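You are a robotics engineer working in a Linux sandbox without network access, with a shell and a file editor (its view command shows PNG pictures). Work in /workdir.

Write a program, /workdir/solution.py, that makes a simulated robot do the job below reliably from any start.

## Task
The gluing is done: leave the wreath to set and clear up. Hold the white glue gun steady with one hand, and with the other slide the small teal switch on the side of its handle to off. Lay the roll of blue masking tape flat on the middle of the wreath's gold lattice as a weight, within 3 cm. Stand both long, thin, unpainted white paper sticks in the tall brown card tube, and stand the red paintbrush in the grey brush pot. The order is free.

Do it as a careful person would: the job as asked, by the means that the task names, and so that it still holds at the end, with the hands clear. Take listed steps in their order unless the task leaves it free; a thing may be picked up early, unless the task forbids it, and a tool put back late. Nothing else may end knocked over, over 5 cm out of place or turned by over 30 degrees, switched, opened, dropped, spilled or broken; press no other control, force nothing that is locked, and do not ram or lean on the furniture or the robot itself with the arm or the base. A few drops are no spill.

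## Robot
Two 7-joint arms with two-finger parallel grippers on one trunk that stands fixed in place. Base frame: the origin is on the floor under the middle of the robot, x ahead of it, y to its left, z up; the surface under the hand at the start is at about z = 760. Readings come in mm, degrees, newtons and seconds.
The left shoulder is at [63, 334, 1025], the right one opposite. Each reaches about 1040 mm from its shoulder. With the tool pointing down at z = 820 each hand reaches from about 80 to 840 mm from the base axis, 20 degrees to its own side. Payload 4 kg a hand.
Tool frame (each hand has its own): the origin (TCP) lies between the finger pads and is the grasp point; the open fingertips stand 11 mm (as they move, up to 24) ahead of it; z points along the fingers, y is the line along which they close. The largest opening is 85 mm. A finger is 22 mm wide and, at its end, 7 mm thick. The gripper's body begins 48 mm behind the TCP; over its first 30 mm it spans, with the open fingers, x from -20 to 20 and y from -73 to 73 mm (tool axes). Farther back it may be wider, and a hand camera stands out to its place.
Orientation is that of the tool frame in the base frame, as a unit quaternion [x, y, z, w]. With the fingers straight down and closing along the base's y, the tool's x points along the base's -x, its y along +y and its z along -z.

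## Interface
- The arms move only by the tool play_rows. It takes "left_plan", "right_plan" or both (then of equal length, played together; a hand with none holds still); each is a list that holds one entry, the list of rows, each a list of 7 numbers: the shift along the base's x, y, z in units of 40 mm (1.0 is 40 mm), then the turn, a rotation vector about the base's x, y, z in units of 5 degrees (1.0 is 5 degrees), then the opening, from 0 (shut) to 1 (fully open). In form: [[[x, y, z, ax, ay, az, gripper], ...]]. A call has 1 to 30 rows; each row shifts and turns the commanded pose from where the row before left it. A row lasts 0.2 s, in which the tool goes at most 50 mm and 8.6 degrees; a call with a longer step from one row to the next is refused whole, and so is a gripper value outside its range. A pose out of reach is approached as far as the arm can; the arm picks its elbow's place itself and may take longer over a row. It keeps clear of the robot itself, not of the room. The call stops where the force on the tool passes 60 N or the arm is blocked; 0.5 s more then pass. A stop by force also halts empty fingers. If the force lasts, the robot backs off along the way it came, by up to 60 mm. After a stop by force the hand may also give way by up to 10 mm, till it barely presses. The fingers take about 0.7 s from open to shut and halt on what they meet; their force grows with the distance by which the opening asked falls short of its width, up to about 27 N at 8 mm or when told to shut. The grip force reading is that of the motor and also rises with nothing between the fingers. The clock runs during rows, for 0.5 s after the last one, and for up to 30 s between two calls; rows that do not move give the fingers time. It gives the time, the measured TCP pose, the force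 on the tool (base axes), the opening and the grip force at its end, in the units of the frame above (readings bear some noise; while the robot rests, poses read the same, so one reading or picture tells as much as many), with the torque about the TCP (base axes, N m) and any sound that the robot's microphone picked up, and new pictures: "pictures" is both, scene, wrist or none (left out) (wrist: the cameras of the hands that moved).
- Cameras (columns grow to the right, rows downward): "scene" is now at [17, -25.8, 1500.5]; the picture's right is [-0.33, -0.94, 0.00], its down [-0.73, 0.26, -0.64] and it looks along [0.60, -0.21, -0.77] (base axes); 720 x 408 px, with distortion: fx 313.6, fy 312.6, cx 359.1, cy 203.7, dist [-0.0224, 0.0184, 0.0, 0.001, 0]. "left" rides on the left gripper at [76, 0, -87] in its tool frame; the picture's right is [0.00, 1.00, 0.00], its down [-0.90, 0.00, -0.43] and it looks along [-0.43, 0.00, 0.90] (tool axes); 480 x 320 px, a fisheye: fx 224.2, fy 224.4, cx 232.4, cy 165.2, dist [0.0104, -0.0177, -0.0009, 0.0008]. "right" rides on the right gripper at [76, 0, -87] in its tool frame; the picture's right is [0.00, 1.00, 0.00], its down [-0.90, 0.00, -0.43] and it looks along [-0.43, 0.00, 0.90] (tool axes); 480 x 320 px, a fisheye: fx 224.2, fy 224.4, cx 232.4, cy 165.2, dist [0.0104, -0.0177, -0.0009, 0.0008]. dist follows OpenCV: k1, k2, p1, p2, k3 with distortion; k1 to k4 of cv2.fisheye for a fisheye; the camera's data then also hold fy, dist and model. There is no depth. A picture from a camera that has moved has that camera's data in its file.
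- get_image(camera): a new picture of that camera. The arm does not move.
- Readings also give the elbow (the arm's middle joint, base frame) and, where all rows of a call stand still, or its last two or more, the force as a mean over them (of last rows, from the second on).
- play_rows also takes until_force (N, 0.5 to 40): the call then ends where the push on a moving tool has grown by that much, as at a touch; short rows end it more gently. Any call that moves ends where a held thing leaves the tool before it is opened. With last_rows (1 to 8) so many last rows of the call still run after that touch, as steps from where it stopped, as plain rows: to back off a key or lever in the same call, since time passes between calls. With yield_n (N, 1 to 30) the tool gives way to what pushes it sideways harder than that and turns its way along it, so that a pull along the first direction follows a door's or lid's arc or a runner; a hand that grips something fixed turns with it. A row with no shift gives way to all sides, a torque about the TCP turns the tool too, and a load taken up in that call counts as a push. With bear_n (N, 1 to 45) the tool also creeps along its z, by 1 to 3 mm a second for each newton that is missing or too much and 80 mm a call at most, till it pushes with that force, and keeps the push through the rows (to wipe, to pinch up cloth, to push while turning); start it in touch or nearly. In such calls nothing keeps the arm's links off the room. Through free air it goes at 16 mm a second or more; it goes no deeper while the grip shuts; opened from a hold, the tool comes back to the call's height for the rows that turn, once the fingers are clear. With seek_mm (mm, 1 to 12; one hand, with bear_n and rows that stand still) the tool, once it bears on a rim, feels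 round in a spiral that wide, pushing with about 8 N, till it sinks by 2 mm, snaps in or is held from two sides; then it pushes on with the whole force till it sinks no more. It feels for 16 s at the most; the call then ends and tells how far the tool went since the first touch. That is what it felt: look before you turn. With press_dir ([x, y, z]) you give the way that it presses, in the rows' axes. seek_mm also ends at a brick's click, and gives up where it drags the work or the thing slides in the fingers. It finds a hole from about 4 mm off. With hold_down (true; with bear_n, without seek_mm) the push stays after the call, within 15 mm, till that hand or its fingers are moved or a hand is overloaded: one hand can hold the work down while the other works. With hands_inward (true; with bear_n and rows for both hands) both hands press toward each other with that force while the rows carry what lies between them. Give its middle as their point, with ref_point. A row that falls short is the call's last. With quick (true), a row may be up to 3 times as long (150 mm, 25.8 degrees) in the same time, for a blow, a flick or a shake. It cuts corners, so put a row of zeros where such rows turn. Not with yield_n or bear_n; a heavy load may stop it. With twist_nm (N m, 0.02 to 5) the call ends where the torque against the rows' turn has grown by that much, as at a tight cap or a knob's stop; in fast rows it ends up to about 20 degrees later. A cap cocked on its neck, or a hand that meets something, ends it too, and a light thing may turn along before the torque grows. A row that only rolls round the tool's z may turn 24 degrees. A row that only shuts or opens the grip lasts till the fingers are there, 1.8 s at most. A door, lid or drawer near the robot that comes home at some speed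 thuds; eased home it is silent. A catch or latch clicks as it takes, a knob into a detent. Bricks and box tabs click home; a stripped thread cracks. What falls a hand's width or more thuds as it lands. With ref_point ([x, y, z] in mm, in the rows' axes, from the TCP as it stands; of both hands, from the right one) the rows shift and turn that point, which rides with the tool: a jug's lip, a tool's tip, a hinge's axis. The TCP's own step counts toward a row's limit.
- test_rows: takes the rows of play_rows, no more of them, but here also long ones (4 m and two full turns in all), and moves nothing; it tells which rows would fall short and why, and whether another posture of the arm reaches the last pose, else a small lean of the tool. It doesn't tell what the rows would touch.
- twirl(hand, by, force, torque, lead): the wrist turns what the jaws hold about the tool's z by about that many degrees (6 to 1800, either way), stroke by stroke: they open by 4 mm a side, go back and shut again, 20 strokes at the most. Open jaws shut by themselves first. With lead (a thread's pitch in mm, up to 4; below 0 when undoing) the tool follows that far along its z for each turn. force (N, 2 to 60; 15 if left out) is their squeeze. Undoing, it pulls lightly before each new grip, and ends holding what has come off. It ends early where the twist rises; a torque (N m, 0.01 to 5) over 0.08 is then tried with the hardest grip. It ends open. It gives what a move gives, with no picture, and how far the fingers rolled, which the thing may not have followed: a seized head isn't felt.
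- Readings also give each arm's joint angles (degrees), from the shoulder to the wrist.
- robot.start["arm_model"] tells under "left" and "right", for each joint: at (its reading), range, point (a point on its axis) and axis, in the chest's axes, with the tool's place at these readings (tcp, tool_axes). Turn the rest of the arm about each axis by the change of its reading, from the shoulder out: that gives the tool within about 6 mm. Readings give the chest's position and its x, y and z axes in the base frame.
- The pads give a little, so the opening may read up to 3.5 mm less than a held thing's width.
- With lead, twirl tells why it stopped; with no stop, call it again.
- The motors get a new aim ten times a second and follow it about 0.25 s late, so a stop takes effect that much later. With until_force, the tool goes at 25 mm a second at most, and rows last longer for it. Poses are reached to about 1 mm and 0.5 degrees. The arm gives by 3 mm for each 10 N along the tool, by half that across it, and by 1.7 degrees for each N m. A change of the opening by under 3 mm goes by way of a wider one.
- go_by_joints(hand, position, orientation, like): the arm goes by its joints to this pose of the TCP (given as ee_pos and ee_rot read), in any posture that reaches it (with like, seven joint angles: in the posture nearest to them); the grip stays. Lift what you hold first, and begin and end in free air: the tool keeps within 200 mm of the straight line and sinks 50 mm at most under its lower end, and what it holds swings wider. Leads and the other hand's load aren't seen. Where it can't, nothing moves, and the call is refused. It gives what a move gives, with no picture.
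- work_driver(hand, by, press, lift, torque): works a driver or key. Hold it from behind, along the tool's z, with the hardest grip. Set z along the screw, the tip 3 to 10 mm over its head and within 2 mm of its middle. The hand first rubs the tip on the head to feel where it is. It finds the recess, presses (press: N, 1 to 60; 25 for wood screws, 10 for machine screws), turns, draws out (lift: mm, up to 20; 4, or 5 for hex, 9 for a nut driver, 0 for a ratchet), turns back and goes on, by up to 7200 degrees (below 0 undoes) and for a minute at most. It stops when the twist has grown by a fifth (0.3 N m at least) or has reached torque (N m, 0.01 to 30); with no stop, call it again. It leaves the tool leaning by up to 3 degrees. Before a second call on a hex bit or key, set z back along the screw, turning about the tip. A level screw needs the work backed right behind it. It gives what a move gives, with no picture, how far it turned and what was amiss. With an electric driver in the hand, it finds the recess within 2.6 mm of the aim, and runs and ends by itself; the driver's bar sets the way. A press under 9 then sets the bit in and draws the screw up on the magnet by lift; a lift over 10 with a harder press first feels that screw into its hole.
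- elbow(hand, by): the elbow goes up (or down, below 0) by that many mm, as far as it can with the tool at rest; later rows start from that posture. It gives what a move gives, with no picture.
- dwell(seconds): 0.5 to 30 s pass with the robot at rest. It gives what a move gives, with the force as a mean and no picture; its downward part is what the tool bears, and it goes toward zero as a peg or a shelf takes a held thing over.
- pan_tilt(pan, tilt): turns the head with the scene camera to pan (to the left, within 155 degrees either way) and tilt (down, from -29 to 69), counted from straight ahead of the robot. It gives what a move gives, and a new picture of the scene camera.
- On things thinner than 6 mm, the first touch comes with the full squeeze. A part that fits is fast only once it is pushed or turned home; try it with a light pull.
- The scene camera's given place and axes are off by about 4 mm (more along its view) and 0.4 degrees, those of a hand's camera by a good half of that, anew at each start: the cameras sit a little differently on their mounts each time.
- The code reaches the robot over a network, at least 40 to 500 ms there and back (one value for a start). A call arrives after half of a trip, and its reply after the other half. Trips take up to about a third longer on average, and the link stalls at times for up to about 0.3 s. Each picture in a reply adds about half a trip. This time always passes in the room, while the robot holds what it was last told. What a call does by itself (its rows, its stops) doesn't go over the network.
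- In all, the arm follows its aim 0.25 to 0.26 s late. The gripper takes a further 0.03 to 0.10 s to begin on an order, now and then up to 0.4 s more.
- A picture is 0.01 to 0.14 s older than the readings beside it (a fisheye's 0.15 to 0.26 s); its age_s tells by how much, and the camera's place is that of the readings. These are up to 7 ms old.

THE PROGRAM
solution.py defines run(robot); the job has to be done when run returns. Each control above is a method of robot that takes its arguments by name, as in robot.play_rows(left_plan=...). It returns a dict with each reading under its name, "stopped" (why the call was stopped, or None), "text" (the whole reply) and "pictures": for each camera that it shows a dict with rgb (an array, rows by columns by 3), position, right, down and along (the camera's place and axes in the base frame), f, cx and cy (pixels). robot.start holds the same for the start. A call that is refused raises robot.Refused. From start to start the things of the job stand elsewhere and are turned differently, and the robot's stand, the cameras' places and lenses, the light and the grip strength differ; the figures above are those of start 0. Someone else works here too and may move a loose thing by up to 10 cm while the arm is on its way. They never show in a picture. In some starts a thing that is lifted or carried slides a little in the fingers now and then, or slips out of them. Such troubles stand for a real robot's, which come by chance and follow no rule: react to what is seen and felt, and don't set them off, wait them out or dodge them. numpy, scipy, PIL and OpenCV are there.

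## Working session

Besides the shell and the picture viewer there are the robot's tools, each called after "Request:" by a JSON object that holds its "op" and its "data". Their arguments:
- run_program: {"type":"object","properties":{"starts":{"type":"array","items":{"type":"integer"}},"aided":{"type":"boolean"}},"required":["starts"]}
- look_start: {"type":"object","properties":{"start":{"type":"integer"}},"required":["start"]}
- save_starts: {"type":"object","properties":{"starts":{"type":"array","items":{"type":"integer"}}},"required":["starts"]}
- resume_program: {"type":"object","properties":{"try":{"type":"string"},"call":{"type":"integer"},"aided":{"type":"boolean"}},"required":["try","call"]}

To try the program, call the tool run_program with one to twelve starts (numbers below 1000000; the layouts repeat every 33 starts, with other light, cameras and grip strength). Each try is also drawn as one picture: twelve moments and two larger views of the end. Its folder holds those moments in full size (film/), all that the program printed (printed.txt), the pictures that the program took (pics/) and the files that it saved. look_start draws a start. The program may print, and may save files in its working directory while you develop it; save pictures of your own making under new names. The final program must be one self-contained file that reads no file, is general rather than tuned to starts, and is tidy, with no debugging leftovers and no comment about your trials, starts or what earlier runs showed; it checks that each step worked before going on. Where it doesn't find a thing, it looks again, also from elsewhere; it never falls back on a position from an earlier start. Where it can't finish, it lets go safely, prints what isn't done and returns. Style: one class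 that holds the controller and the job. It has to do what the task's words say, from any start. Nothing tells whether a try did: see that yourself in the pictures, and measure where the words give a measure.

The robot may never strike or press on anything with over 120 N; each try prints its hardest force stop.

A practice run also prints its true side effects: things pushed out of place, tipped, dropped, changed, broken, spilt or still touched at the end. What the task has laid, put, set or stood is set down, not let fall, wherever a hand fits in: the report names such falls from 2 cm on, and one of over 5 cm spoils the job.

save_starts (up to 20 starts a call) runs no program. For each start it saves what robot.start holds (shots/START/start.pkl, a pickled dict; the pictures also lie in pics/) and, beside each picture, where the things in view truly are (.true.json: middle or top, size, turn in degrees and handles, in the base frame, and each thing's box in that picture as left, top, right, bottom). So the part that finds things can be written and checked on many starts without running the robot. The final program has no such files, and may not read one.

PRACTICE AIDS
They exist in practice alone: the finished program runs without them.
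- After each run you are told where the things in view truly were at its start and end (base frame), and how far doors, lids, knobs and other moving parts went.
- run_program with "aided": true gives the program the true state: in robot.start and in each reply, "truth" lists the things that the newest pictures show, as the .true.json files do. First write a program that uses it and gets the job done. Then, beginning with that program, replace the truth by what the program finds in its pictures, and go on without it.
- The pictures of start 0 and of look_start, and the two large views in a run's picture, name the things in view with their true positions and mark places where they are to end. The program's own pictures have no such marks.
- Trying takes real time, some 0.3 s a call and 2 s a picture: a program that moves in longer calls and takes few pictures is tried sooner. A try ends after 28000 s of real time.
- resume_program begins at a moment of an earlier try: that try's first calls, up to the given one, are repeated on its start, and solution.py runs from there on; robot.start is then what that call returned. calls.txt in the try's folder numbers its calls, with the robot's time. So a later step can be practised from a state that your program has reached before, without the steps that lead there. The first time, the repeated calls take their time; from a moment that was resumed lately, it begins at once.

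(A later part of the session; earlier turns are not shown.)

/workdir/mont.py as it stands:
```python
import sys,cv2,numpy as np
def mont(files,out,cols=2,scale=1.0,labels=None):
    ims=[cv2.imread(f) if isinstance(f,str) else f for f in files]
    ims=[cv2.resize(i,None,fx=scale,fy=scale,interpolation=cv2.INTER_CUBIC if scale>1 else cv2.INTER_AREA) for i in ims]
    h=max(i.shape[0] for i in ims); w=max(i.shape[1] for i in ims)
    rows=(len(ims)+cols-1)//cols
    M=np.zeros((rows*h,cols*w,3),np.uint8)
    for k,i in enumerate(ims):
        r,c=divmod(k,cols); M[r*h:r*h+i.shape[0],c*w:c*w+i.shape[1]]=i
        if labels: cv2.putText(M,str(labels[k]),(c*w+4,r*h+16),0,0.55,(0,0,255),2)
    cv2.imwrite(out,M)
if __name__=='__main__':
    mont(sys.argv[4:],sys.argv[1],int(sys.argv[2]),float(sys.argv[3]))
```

```bash
cd /workdir; sed 's/stopped in row \([0-9]*\).*as much as was asked.*/touch \1/' runs/006_start0/printed.txt | cut -c1-190 | sed -n '3,95p'
```

```text
#3 t=7.7 go_b l [445.2, 358.9, 1215.5] F[0.6, -1.3, 0.4] w85.2 g0.1  dq=4.7 dp=0.3 J[33, 5, 31, 73, 10, 95, 134]
#4 t=10.1 go_b l [329.8, 620.6, 1260.2] F[0.0, -0.1, 0.4] w85.2 g0.1  dq=5.7 dp=0.7 J[33, 1, 67, 72, 19, 93, 128]
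#7 t=13.0 play l [330.3, 620.2, 1260.2] F[-0.8, 0.7, 0.0] w60.2 g0.0 
#8 t=16.4 go_b l [469.0, 358.7, 1020.1] F[1.0, 0.2, 0.1] w60.2 g0.0  dq=5.4 dp=0.6 J[40, 21, 70, 100, -31, 74, 107]
#9 t=19.9 go_b l [521.2, 309.8, 880.1] F[0.5, -0.5, 0.1] w60.2 g0.1  dq=2.8 dp=0.5 J[51, 44, 81, 128, -87, 56, 94]
#12 t=22.1 play l [546.0, 305.3, 831.6] F[-0.4, -0.2, -0.3] w60.2 g0.1 
#13 t=23.7 play l [572.5, 296.7, 783.2] F[0.2, -0.6, -0.9] w60.2 g0.0 
#14 t=25.3 play l [572.6, 296.3, 785.5] F[-1.3, -1.0, 3.8] w38.3 g26.4 
#15 t=27.1 play r [329.8, -620.3, 1260.3] F[-0.1, -0.4, -0.7] w0.0 g15.6 
#16 t=29.6 go_b r [588.8, -340.8, 1136.6] F[-0.1, -0.1, -0.6] w0.0 g15.3  dq=4.2 dp=0.4 J[25, 22, 38, 67, -12, 81, 121]
#17 t=32.2 go_b r [658.4, -24.5, 971.1] F[-0.6, -0.5, -0.2] w0.0 g15.0  dq=4.6 dp=0.6 J[25, 44, 20, 63, -44, 69, 117]
#18 t=34.7 go_b r [644.3, 201.4, 854.3] F[-0.5, 0.2, 0.7] w0.0 g15.5  dq=2.9 dp=0.3 J[26, 67, 5, 58, -78, 58, 114]
#21 t=37.6 play r [643.4, 256.9, 820.8] F[-1.5, 0.8, -0.4] w0.0 g15.3 
#22 t=40.1 play r [643.3, 256.9, 811.7] F[-0.8, 0.2, 0.4] w0.0 g15.4 {'until_force': 2.0} STOP touch 9
#23 t=40.9 play r [643.3, 256.7, 813.8] F[-0.9, 0.3, 0.5] w0.0 g15.3 
#24 t=43.3 play r [642.1, 272.3, 813.2] F[-0.8, -3.7, 2.0] w0.0 g16.7 {'until_force': 6} heard: click
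#25 t=44.1 play r [642.8, 270.4, 816.9] F[-0.5, 0.6, -0.1] w0.0 g15.5 
#26 t=45.3 play r [643.0, 200.1, 853.8] F[-0.1, -0.6, 0.7] w0.0 g15.1 
#29 t=47.7 play r [644.6, 140.6, 913.9] F[-0.5, -0.5, -0.5] w0.0 g14.7 
#30 t=49.0 play l [572.4, 296.9, 785.4] F[-0.7, 0.3, -0.5] w60.3 g0.0 
#31 t=50.4 play l [522.2, 307.4, 881.9] F[-0.2, -0.8, 0.5] w60.3 g0.0 
#32 t=52.8 go_b r [676.6, -107.4, 961.5] F[0.5, -0.3, -0.4] w0.0 g15.2  dq=4.1 dp=0.7 J[27, 44, 34, 67, -48, 70, 124]
#33 t=55.2 go_b r [597.9, -401.4, 1132.6] F[0.5, -0.1, 0.3] w0.0 g15.5  dq=0.7 dp=0.3 J[36, 30, 72, 70, -27, 81, 137]
#34 t=57.5 go_b r [330.2, -620.0, 1259.9] F[-0.4, -0.4, -0.5] w0.0 g15.3  dq=3.5 dp=0.2 J[46, 14, 104, 72, 0, 91, 145]
#35 t=60.3 go_b l [528.0, 415.8, 1098.1] F[-0.2, 0.1, -0.4] w60.3 g0.0  dq=2.5 dp=0.7 J[56, 26, 104, 103, -52, 68, 56]
#36 t=62.7 go_b l [330.0, 620.2, 1260.0] F[-0.5, 0.2, 0.4] w60.3 g0.0  dq=2.3 dp=0.2 J[56, 14, 130, 78, -22, 88, 24]
tape plan (np.float64(6.175417524201368), 'right', 25, 1)
#39 t=66.5 play r [329.9, -620.3, 1259.8] F[0.1, -0.5, 0.1] w55.3 g0.1 
#40 t=69.1 go_b r [589.9, -440.9, 1109.8] F[0.9, 0.1, 0.3] w55.3 g0.2  dq=5.6 dp=0.6 J[34, 33, 78, 74, -34, 80, 113]
#41 t=71.9 go_b r [725.5, -299.2, 880.9] F[0.5, -0.4, -0.4] w55.3 g0.1  dq=4.3 dp=0.6 J[23, 56, 59, 77, -74, 70, 87]
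#44 t=74.1 play r [726.1, -298.3, 837.0] F[0.5, 0.2, 0.0] w55.3 g0.0 
#45 t=75.5 play r [725.6, -300.8, 791.0] F[0.0, -1.5, 0.6] w55.3 g0.2 
#46 t=77.2 play r [725.4, -300.5, 790.6] F[-0.3, 0.4, 0.4] w0.0 g21.6 
  >> held tape [815.0, -384.0, 772.0] 87.0 0 [760.0, 785.0] in tool [  4.4 121.7  22.6]
#49 t=80.2 play r [725.5, -298.7, 902.9] F[0.8, -0.5, 0.1] w0.0 g21.4 
  >> held tape [815.0, -384.0, 772.0] 87.0 0 [760.0, 785.0] in tool [-44.1 123.1 124.1]
#52 t=83.3 go_b r [784.9, -167.8, 908.9] F[-0.3, -0.1, -1.0] w0.0 g22.0  dq=1.3 dp=1.3 J[27, 60, 56, 55, -69, 73, 67]
#53 t=85.0 go_b r [796.2, -14.7, 908.6] F[-0.6, -0.2, -0.4] w0.0 g21.7  dq=2.8 dp=1.3 J[30, 67, 53, 32, -66, 75, 49]
#56 t=87.8 play r [795.1, -14.3, 841.1] F[-1.2, -0.5, 0.9] w0.0 g22.3 
#57 t=90.9 play r [795.3, -14.4, 809.1] F[-0.3, 0.1, 0.2] w0.0 g21.1 {'until_force': 2.5} STOP touch 12
#60 t=93.9 play r [795.5, -14.7, 809.6] F[1.2, -1.2, 2.9] w50.5 g0.0 
#61 t=95.5 play r [793.8, -13.4, 908.7] F[0.8, -1.3, -0.2] w50.5 g0.1 
#64 t=99.2 go_b r [685.8, -337.6, 1227.4] F[0.2, -0.5, -0.3] w50.5 g0.0  dq=4.7 dp=0.6 J[44, 37, 85, 56, -36, 79, 34]
#65 t=102.0 go_b r [329.7, -619.7, 1260.0] F[-0.1, 0.2, 0.4] w50.5 g0.1  dq=2.9 dp=0.4 J[57, 14, 130, 78, -22, 87, 24]
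[(np.float64(5.541596862413048), 'right')]
#68 t=104.9 play r [329.9, -619.6, 1260.0] F[-0.7, 0.5, 1.6] w85.3 g0.0 
#69 t=107.2 go_b r [531.2, -451.5, 1155.0] F[-0.1, -0.5, -0.3] w85.3 g0.0  dq=2.6 dp=0.3 J[47, 31, 97, 80, -32, 82, -1]
#70 t=109.1 go_b r [595.2, -295.2, 904.1] F[1.0, -0.7, -0.4] w85.3 g0.0  dq=2.6 dp=0.2 J[38, 53, 71, 81, -50, 80, -20]
#73 t=111.5 play r [594.6, -295.0, 834.0] F[0.8, 0.3, 0.2] w27.5 g0.0 
#76 t=113.8 play r [594.8, -296.6, 794.3] F[-0.5, 0.2, -0.4] w27.5 g0.0 
#77 t=115.5 play r [595.1, -295.7, 783.7] F[-0.2, 0.3, 0.3] w27.5 g0.1 {'until_force': 2.0} STOP touch 6
#78 t=116.3 play r [595.2, -295.6, 784.9] F[0.0, 0.1, -0.9] w27.5 g0.0 
#79 t=117.7 play r [595.2, -295.5, 785.0] F[-0.6, 0.9, 0.1] w9.3 g26.7 
  >> held brush [573.0, -265.0, 765.0] -54.0 1 [760.0, 770.0] in tool [-37.8   0.2  20. ]
#82 t=120.7 play r [595.6, -294.8, 904.2] F[0.2, 0.9, 0.2] w9.3 g26.7 
  >> held brush [574.0, -264.0, 884.0] -54.0 2 [879.0, 889.0] in tool [-37.5  -0.2  20. ]
#85 t=124.7 go_b r [517.8, -98.8, 893.1] F[0.1, -0.8, -0.6] w9.3 g26.9  dq=2.8 dp=0.2 J[26, 45, 32, 83, -51, 82, 4]
#86 t=127.1 go_b r [394.0, 55.3, 1019.2] F[0.5, 0.5, 0.2] w9.3 g27.2  dq=1.4 dp=0.6 J[18, 39, -2, 86, -55, 85, 30]
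#87 t=129.3 go_b r [224.8, 103.2, 1199.2] F[-0.7, 0.3, -0.1] w9.3 g26.2  dq=0.6 dp=0.2 J[9, 32, -36, 88, -58, 89, 56]
#88 t=131.6 go_b r [292.8, 126.9, 1121.4] F[0.3, 0.4, 0.2] w9.3 g27.0  dq=0.7 dp=0.5 J[5, 51, -46, 81, -48, 81, 85]
#89 t=133.9 go_b r [361.6, 147.2, 1048.2] F[0.8, 1.0, -0.1] w9.3 g26.8  dq=0.5 dp=0.3 J[0, 71, -58, 75, -37, 72, 115]
  >> held brush [348.0, 161.0, 1010.0] -53.0 90 [898.0, 1123.0] in tool [-38.2   0.4  19.2]
  >> hover brush [348.0, 161.0, 1010.0] -51.0 90 [898.0, 1123.0] in tool [-38.2   0.4  19.2]
#94 t=138.4 play r [362.0, 148.5, 944.9] F[0.3, -0.3, 0.4] w9.3 g26.9 
#95 t=139.6 play r [337.5, 170.2, 935.1] F[0.3, 0.0, -0.5] w9.3 g27.0 
#96 t=141.9 play r [338.0, 169.9, 916.0] F[-0.4, 0.5, -0.2] w9.3 g27.1 {'until_force': 2} STOP touch 9
  >> down brush [331.0, 177.0, 875.0] 135.0 77 [764.0, 986.0] in tool [-37.8   0.3  18.8]
#98 t=144.0 play r [338.0, 169.9, 916.0] F[0.5, -0.2, 0.2] w29.7 g0.1 
#99 t=145.6 play r [386.6, 122.7, 931.2] F[-0.5, -0.2, 0.3] w29.7 g0.0 
#100 t=147.0 play r [415.2, 93.3, 930.7] F[0.3, 0.5, 0.3] w29.7 g0.1 
  >> stood brush [326.0, 183.0, 857.0] 134.0 54 [764.0, 951.0] in tool [ -0.8  -0.4 146.5]
  >> stood brush [326.0, 183.0, 857.0] 134.0 54 [764.0, 951.0] in tool [ -0.8  -0.4 146.5]
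#104 t=150.8 go_b r [519.8, -123.9, 916.7] F[-0.3, -0.2, 0.4] w29.7 g0.0  dq=0.9 dp=0.2 J[13, 42, -8, 72, -7, 78, 116]
#105 t=153.2 go_b r [530.7, -383.6, 1116.6] F[0.4, -0.4, 0.0] w29.7 g0.0  dq=1.5 dp=0.5 J[24, 21, 30, 72, 7, 86, 122]
#106 t=155.8 go_b r [329.5, -619.9, 1260.1] F[-0.2, -0.4, 0.3] w29.7 g0.1  dq=5.5 dp=0.5 J[31, 1, 64, 72, 20, 93, 127]
[(np.float64(6.70859779471774), 'left'), (np.float64(5.785408805126377), 'left'), (np.float64(5.368542064724897), 'right'), (np.float64(6.734659657051841), 'right')]
#109 t=159.2 play r [329.7, -619.8, 1260.1] F[0.8, 0.0, -0.1] w84.8 g0.1 
#110 t=161.7 go_b r [512.3, -303.1, 1100.9] F[0.0, 0.1, -1.1] w84.8 g0.1  dq=5.1 dp=0.2 J[48, 20, 54, 80, -6, 81, 95]
#111 t=164.1 go_b r [442.8, -8.9, 903.7] F[0.4, 0.3, -0.4] w84.8 g0.0  dq=4.0 dp=0.5 J[70, 40, 51, 89, -33, 66, 66]
#114 t=166.6 play r [442.6, -6.4, 833.5] F[-0.1, 0.0, -0.3] w27.9 g0.0 
#117 t=168.9 play r [442.5, -9.7, 794.1] F[0.2, -0.2, -0.2] w27.9 g0.1 
#118 t=170.6 play r [443.9, -10.2, 783.7] F[-0.9, -0.2, 1.0] w27.9 g0.0 {'until_force': 2.0} STOP touch 5
#119 t=171.4 play r [443.8, -10.3, 784.8] F[0.3, -0.2, 0.3] w27.9 g0.0 
#120 t=173.0 play r [443.8, -10.2, 784.8] F[0.3, 0.5, 0.1] w5.8 g25.0 
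  >> held stick [419.0, -127.0, 763.0] 78.0 1 [760.0, 766.0] in tool [-119.4    0.9   21.9]
  >> held stick [480.0, -100.0, 763.0] -90.0 0 [760.0, 766.0] in tool [-80.   54.7  21.5]
#123 t=176.0 play r [443.1, -8.2, 903.8] F[-0.2, -0.3, 0.1] w5.8 g25.7 
  >> held stick [419.0, -125.0, 882.0] 79.0 2 [875.0, 889.0] in tool [-119.3    0.3   21.7]
  >> held stick [480.0, -100.0, 763.0] -90.0 0 [760.0, 766.0] in tool [-82.9  55.1 140.8]
#126 t=181.4 go_b r [530.3, -332.9, 1039.0] F[0.4, -0.6, 1.3] w5.8 g24.3  dq=1.8 dp=0.2 J[63, 46, 74, 85, 0, 72, 5]
#127 t=186.2 go_b r [415.6, -485.0, 1323.6] F[-0.1, 0.2, 0.4] w5.8 g24.8  dq=28.7 dp=0.3 J[56, 38, 73, 80, 52, 95, -72]
#128 t=187.8 go_b r [518.2, -434.8, 1344.9] F[0.5, -1.1, 0.2] w5.8 g24.5  dq=30.5 dp=0.3 J[60, 40, 72, 74, 52, 84, -89]
  >> held stick [517.0, -454.0, 1225.0] 77.0 92 [1022.0, 1429.0] in tool [-120.     0.3   19.8]
```

View /workdir/runs/006_start0/film.png

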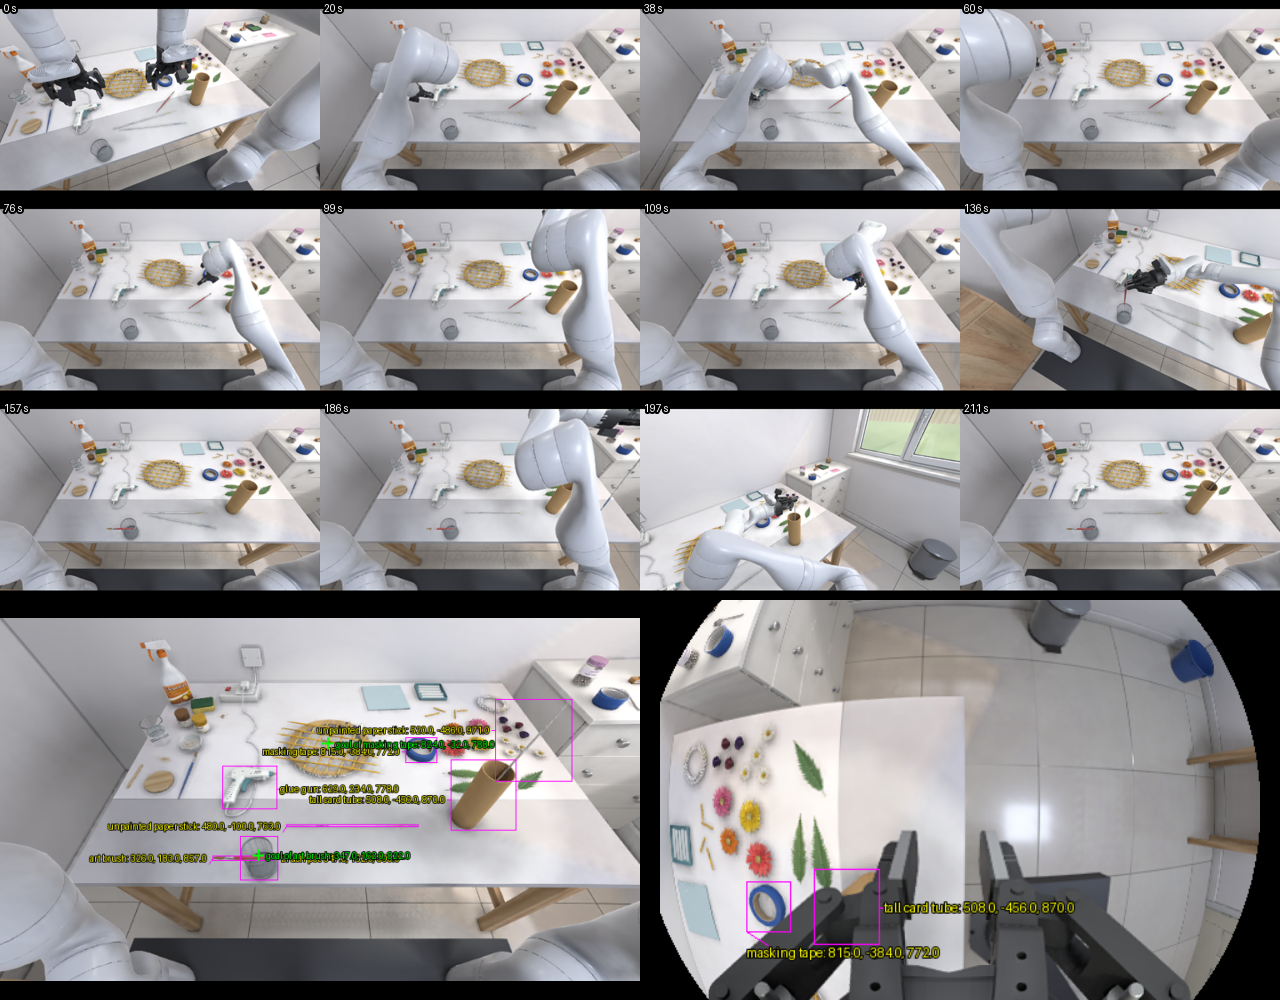

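```bash
cd /workdir; cat > recs.py <<'E'
import pickle,glob,cv2,numpy as np
def load(f):
    r=pickle.load(open(f,'rb')); r['picture']['rgb']=cv2.imdecode(r['picture']['rgb'],1); r['file']=f; return r
def recs(pat): return [load(f) for f in sorted(glob.glob(pat))]
def bgr(r): return r['picture']['rgb'][...,::-1].copy()
E
python3 - <<'E'
from recs import *
from mont import mont
R=recs('runs/006_start0/rec_*.pkl')
for r in R: print(r['file'][-22:],r['call'],[t['centre'] for t in r['truth'] if t['name']=='masking tape'],end=' | ')
W=[r for r in R if r['picture']['model']=='fisheye']
W=[W[i] for i in (0,1,2,3,4,6,9,10,11,13,14,15,16,17,19,20) if i<len(W)]
mont([bgr(r) for r in W],'v/a.png',4,.8,labels=[r['what'] for r in W])
S=[r for r in R if r['what'].split()[0] in('hover','down','stood') and r['picture']['model']!='fisheye']
mont([bgr(r)[60:320,230:490] for r in S],'v/b.png',3,1.8,labels=[r['what'] for r in S])
E
```

```text
tart0/rec_001_tube.pkl 6 [[759.0, -330.0, 772.0]] | start0/rec_002_gun.pkl 6 [[759.0, -330.0, 772.0]] | start0/rec_003_gun.pkl 11 [[759.0, -330.0, 772.0]] | start0/rec_004_gun.pkl 20 [[759.0, -330.0, 772.0]] | start0/rec_005_gun.pkl 28 [[759.0, -330.0, 772.0]] | tart0/rec_006_tube.pkl 38 [[759.0, -330.0, 772.0]] | tart0/rec_007_tape.pkl 38 [[759.0, -330.0, 772.0]] | t0/rec_008_lattice.pkl 38 [[759.0, -330.0, 772.0]] | tart0/rec_009_tape.pkl 43 [[759.0, -330.0, 772.0]] | /rec_010_held_tape.pkl 48 [[815.0, -384.0, 772.0]] | /rec_011_held_tape.pkl 51 [[815.0, -384.0, 772.0]] | /rec_012_held_tape.pkl 55 [[815.0, -384.0, 772.0]] | /rec_013_held_tape.pkl 59 [[815.0, -384.0, 772.0]] | /rec_014_laid_tape.pkl 63 [[815.0, -384.0, 772.0]] | tart0/rec_015_tube.pkl 67 [[815.0, -384.0, 772.0]] | art0/rec_016_brush.pkl 67 [[815.0, -384.0, 772.0]] | art0/rec_017_brush.pkl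 72 [[815.0, -384.0, 772.0]] | art0/rec_018_brush.pkl 75 [[815.0, -384.0, 772.0]] | rec_019_held_brush.pkl 81 [[815.0, -384.0, 772.0]] | rec_020_held_brush.pkl 84 [[815.0, -384.0, 772.0]] | rec_021_held_brush.pkl 91 [[815.0, -384.0, 772.0]] | ec_022_hover_brush.pkl 93 [[815.0, -384.0, 772.0]] | rec_023_down_brush.pkl 97 [[815.0, -384.0, 772.0]] | ec_024_stood_brush.pkl 102 [[815.0, -384.0, 772.0]] | ec_025_stood_brush.pkl 103 [[815.0, -384.0, 772.0]] | tart0/rec_026_tube.pkl 108 [[815.0, -384.0, 772.0]] | rt0/rec_027_sticks.pkl 108 [[815.0, -384.0, 772.0]] | art0/rec_028_stick.pkl 113 [[815.0, -384.0, 772.0]] | art0/rec_029_stick.pkl 116 [[815.0, -384.0, 772.0]] | rec_030_held_stick.pkl 122 [[815.0, -384.0, 772.0]] | rec_031_held_stick.pkl 125 [[815.0, -384.0, 772.0]] | rec_032_held_stick.pkl 130 [[815.0, -384.0, 772.0]] | ec_033_hover_stick.pkl 132 [[815.0, -384.0, 772.0]] | rec_034_down_stick.pkl 136 [[815.0, -384.0, 772.0]] | ec_035_stood_stick.pkl 141 [[815.0, -384.0, 772.0]] | ec_036_stood_stick.pkl 142 [[815.0, -384.0, 772.0]] | tart0/rec_037_tube.pkl 147 [[815.0, -384.0, 772.0]] | rt0/rec_038_sticks.pkl 147 [[815.0, -384.0, 772.0]] | 
```

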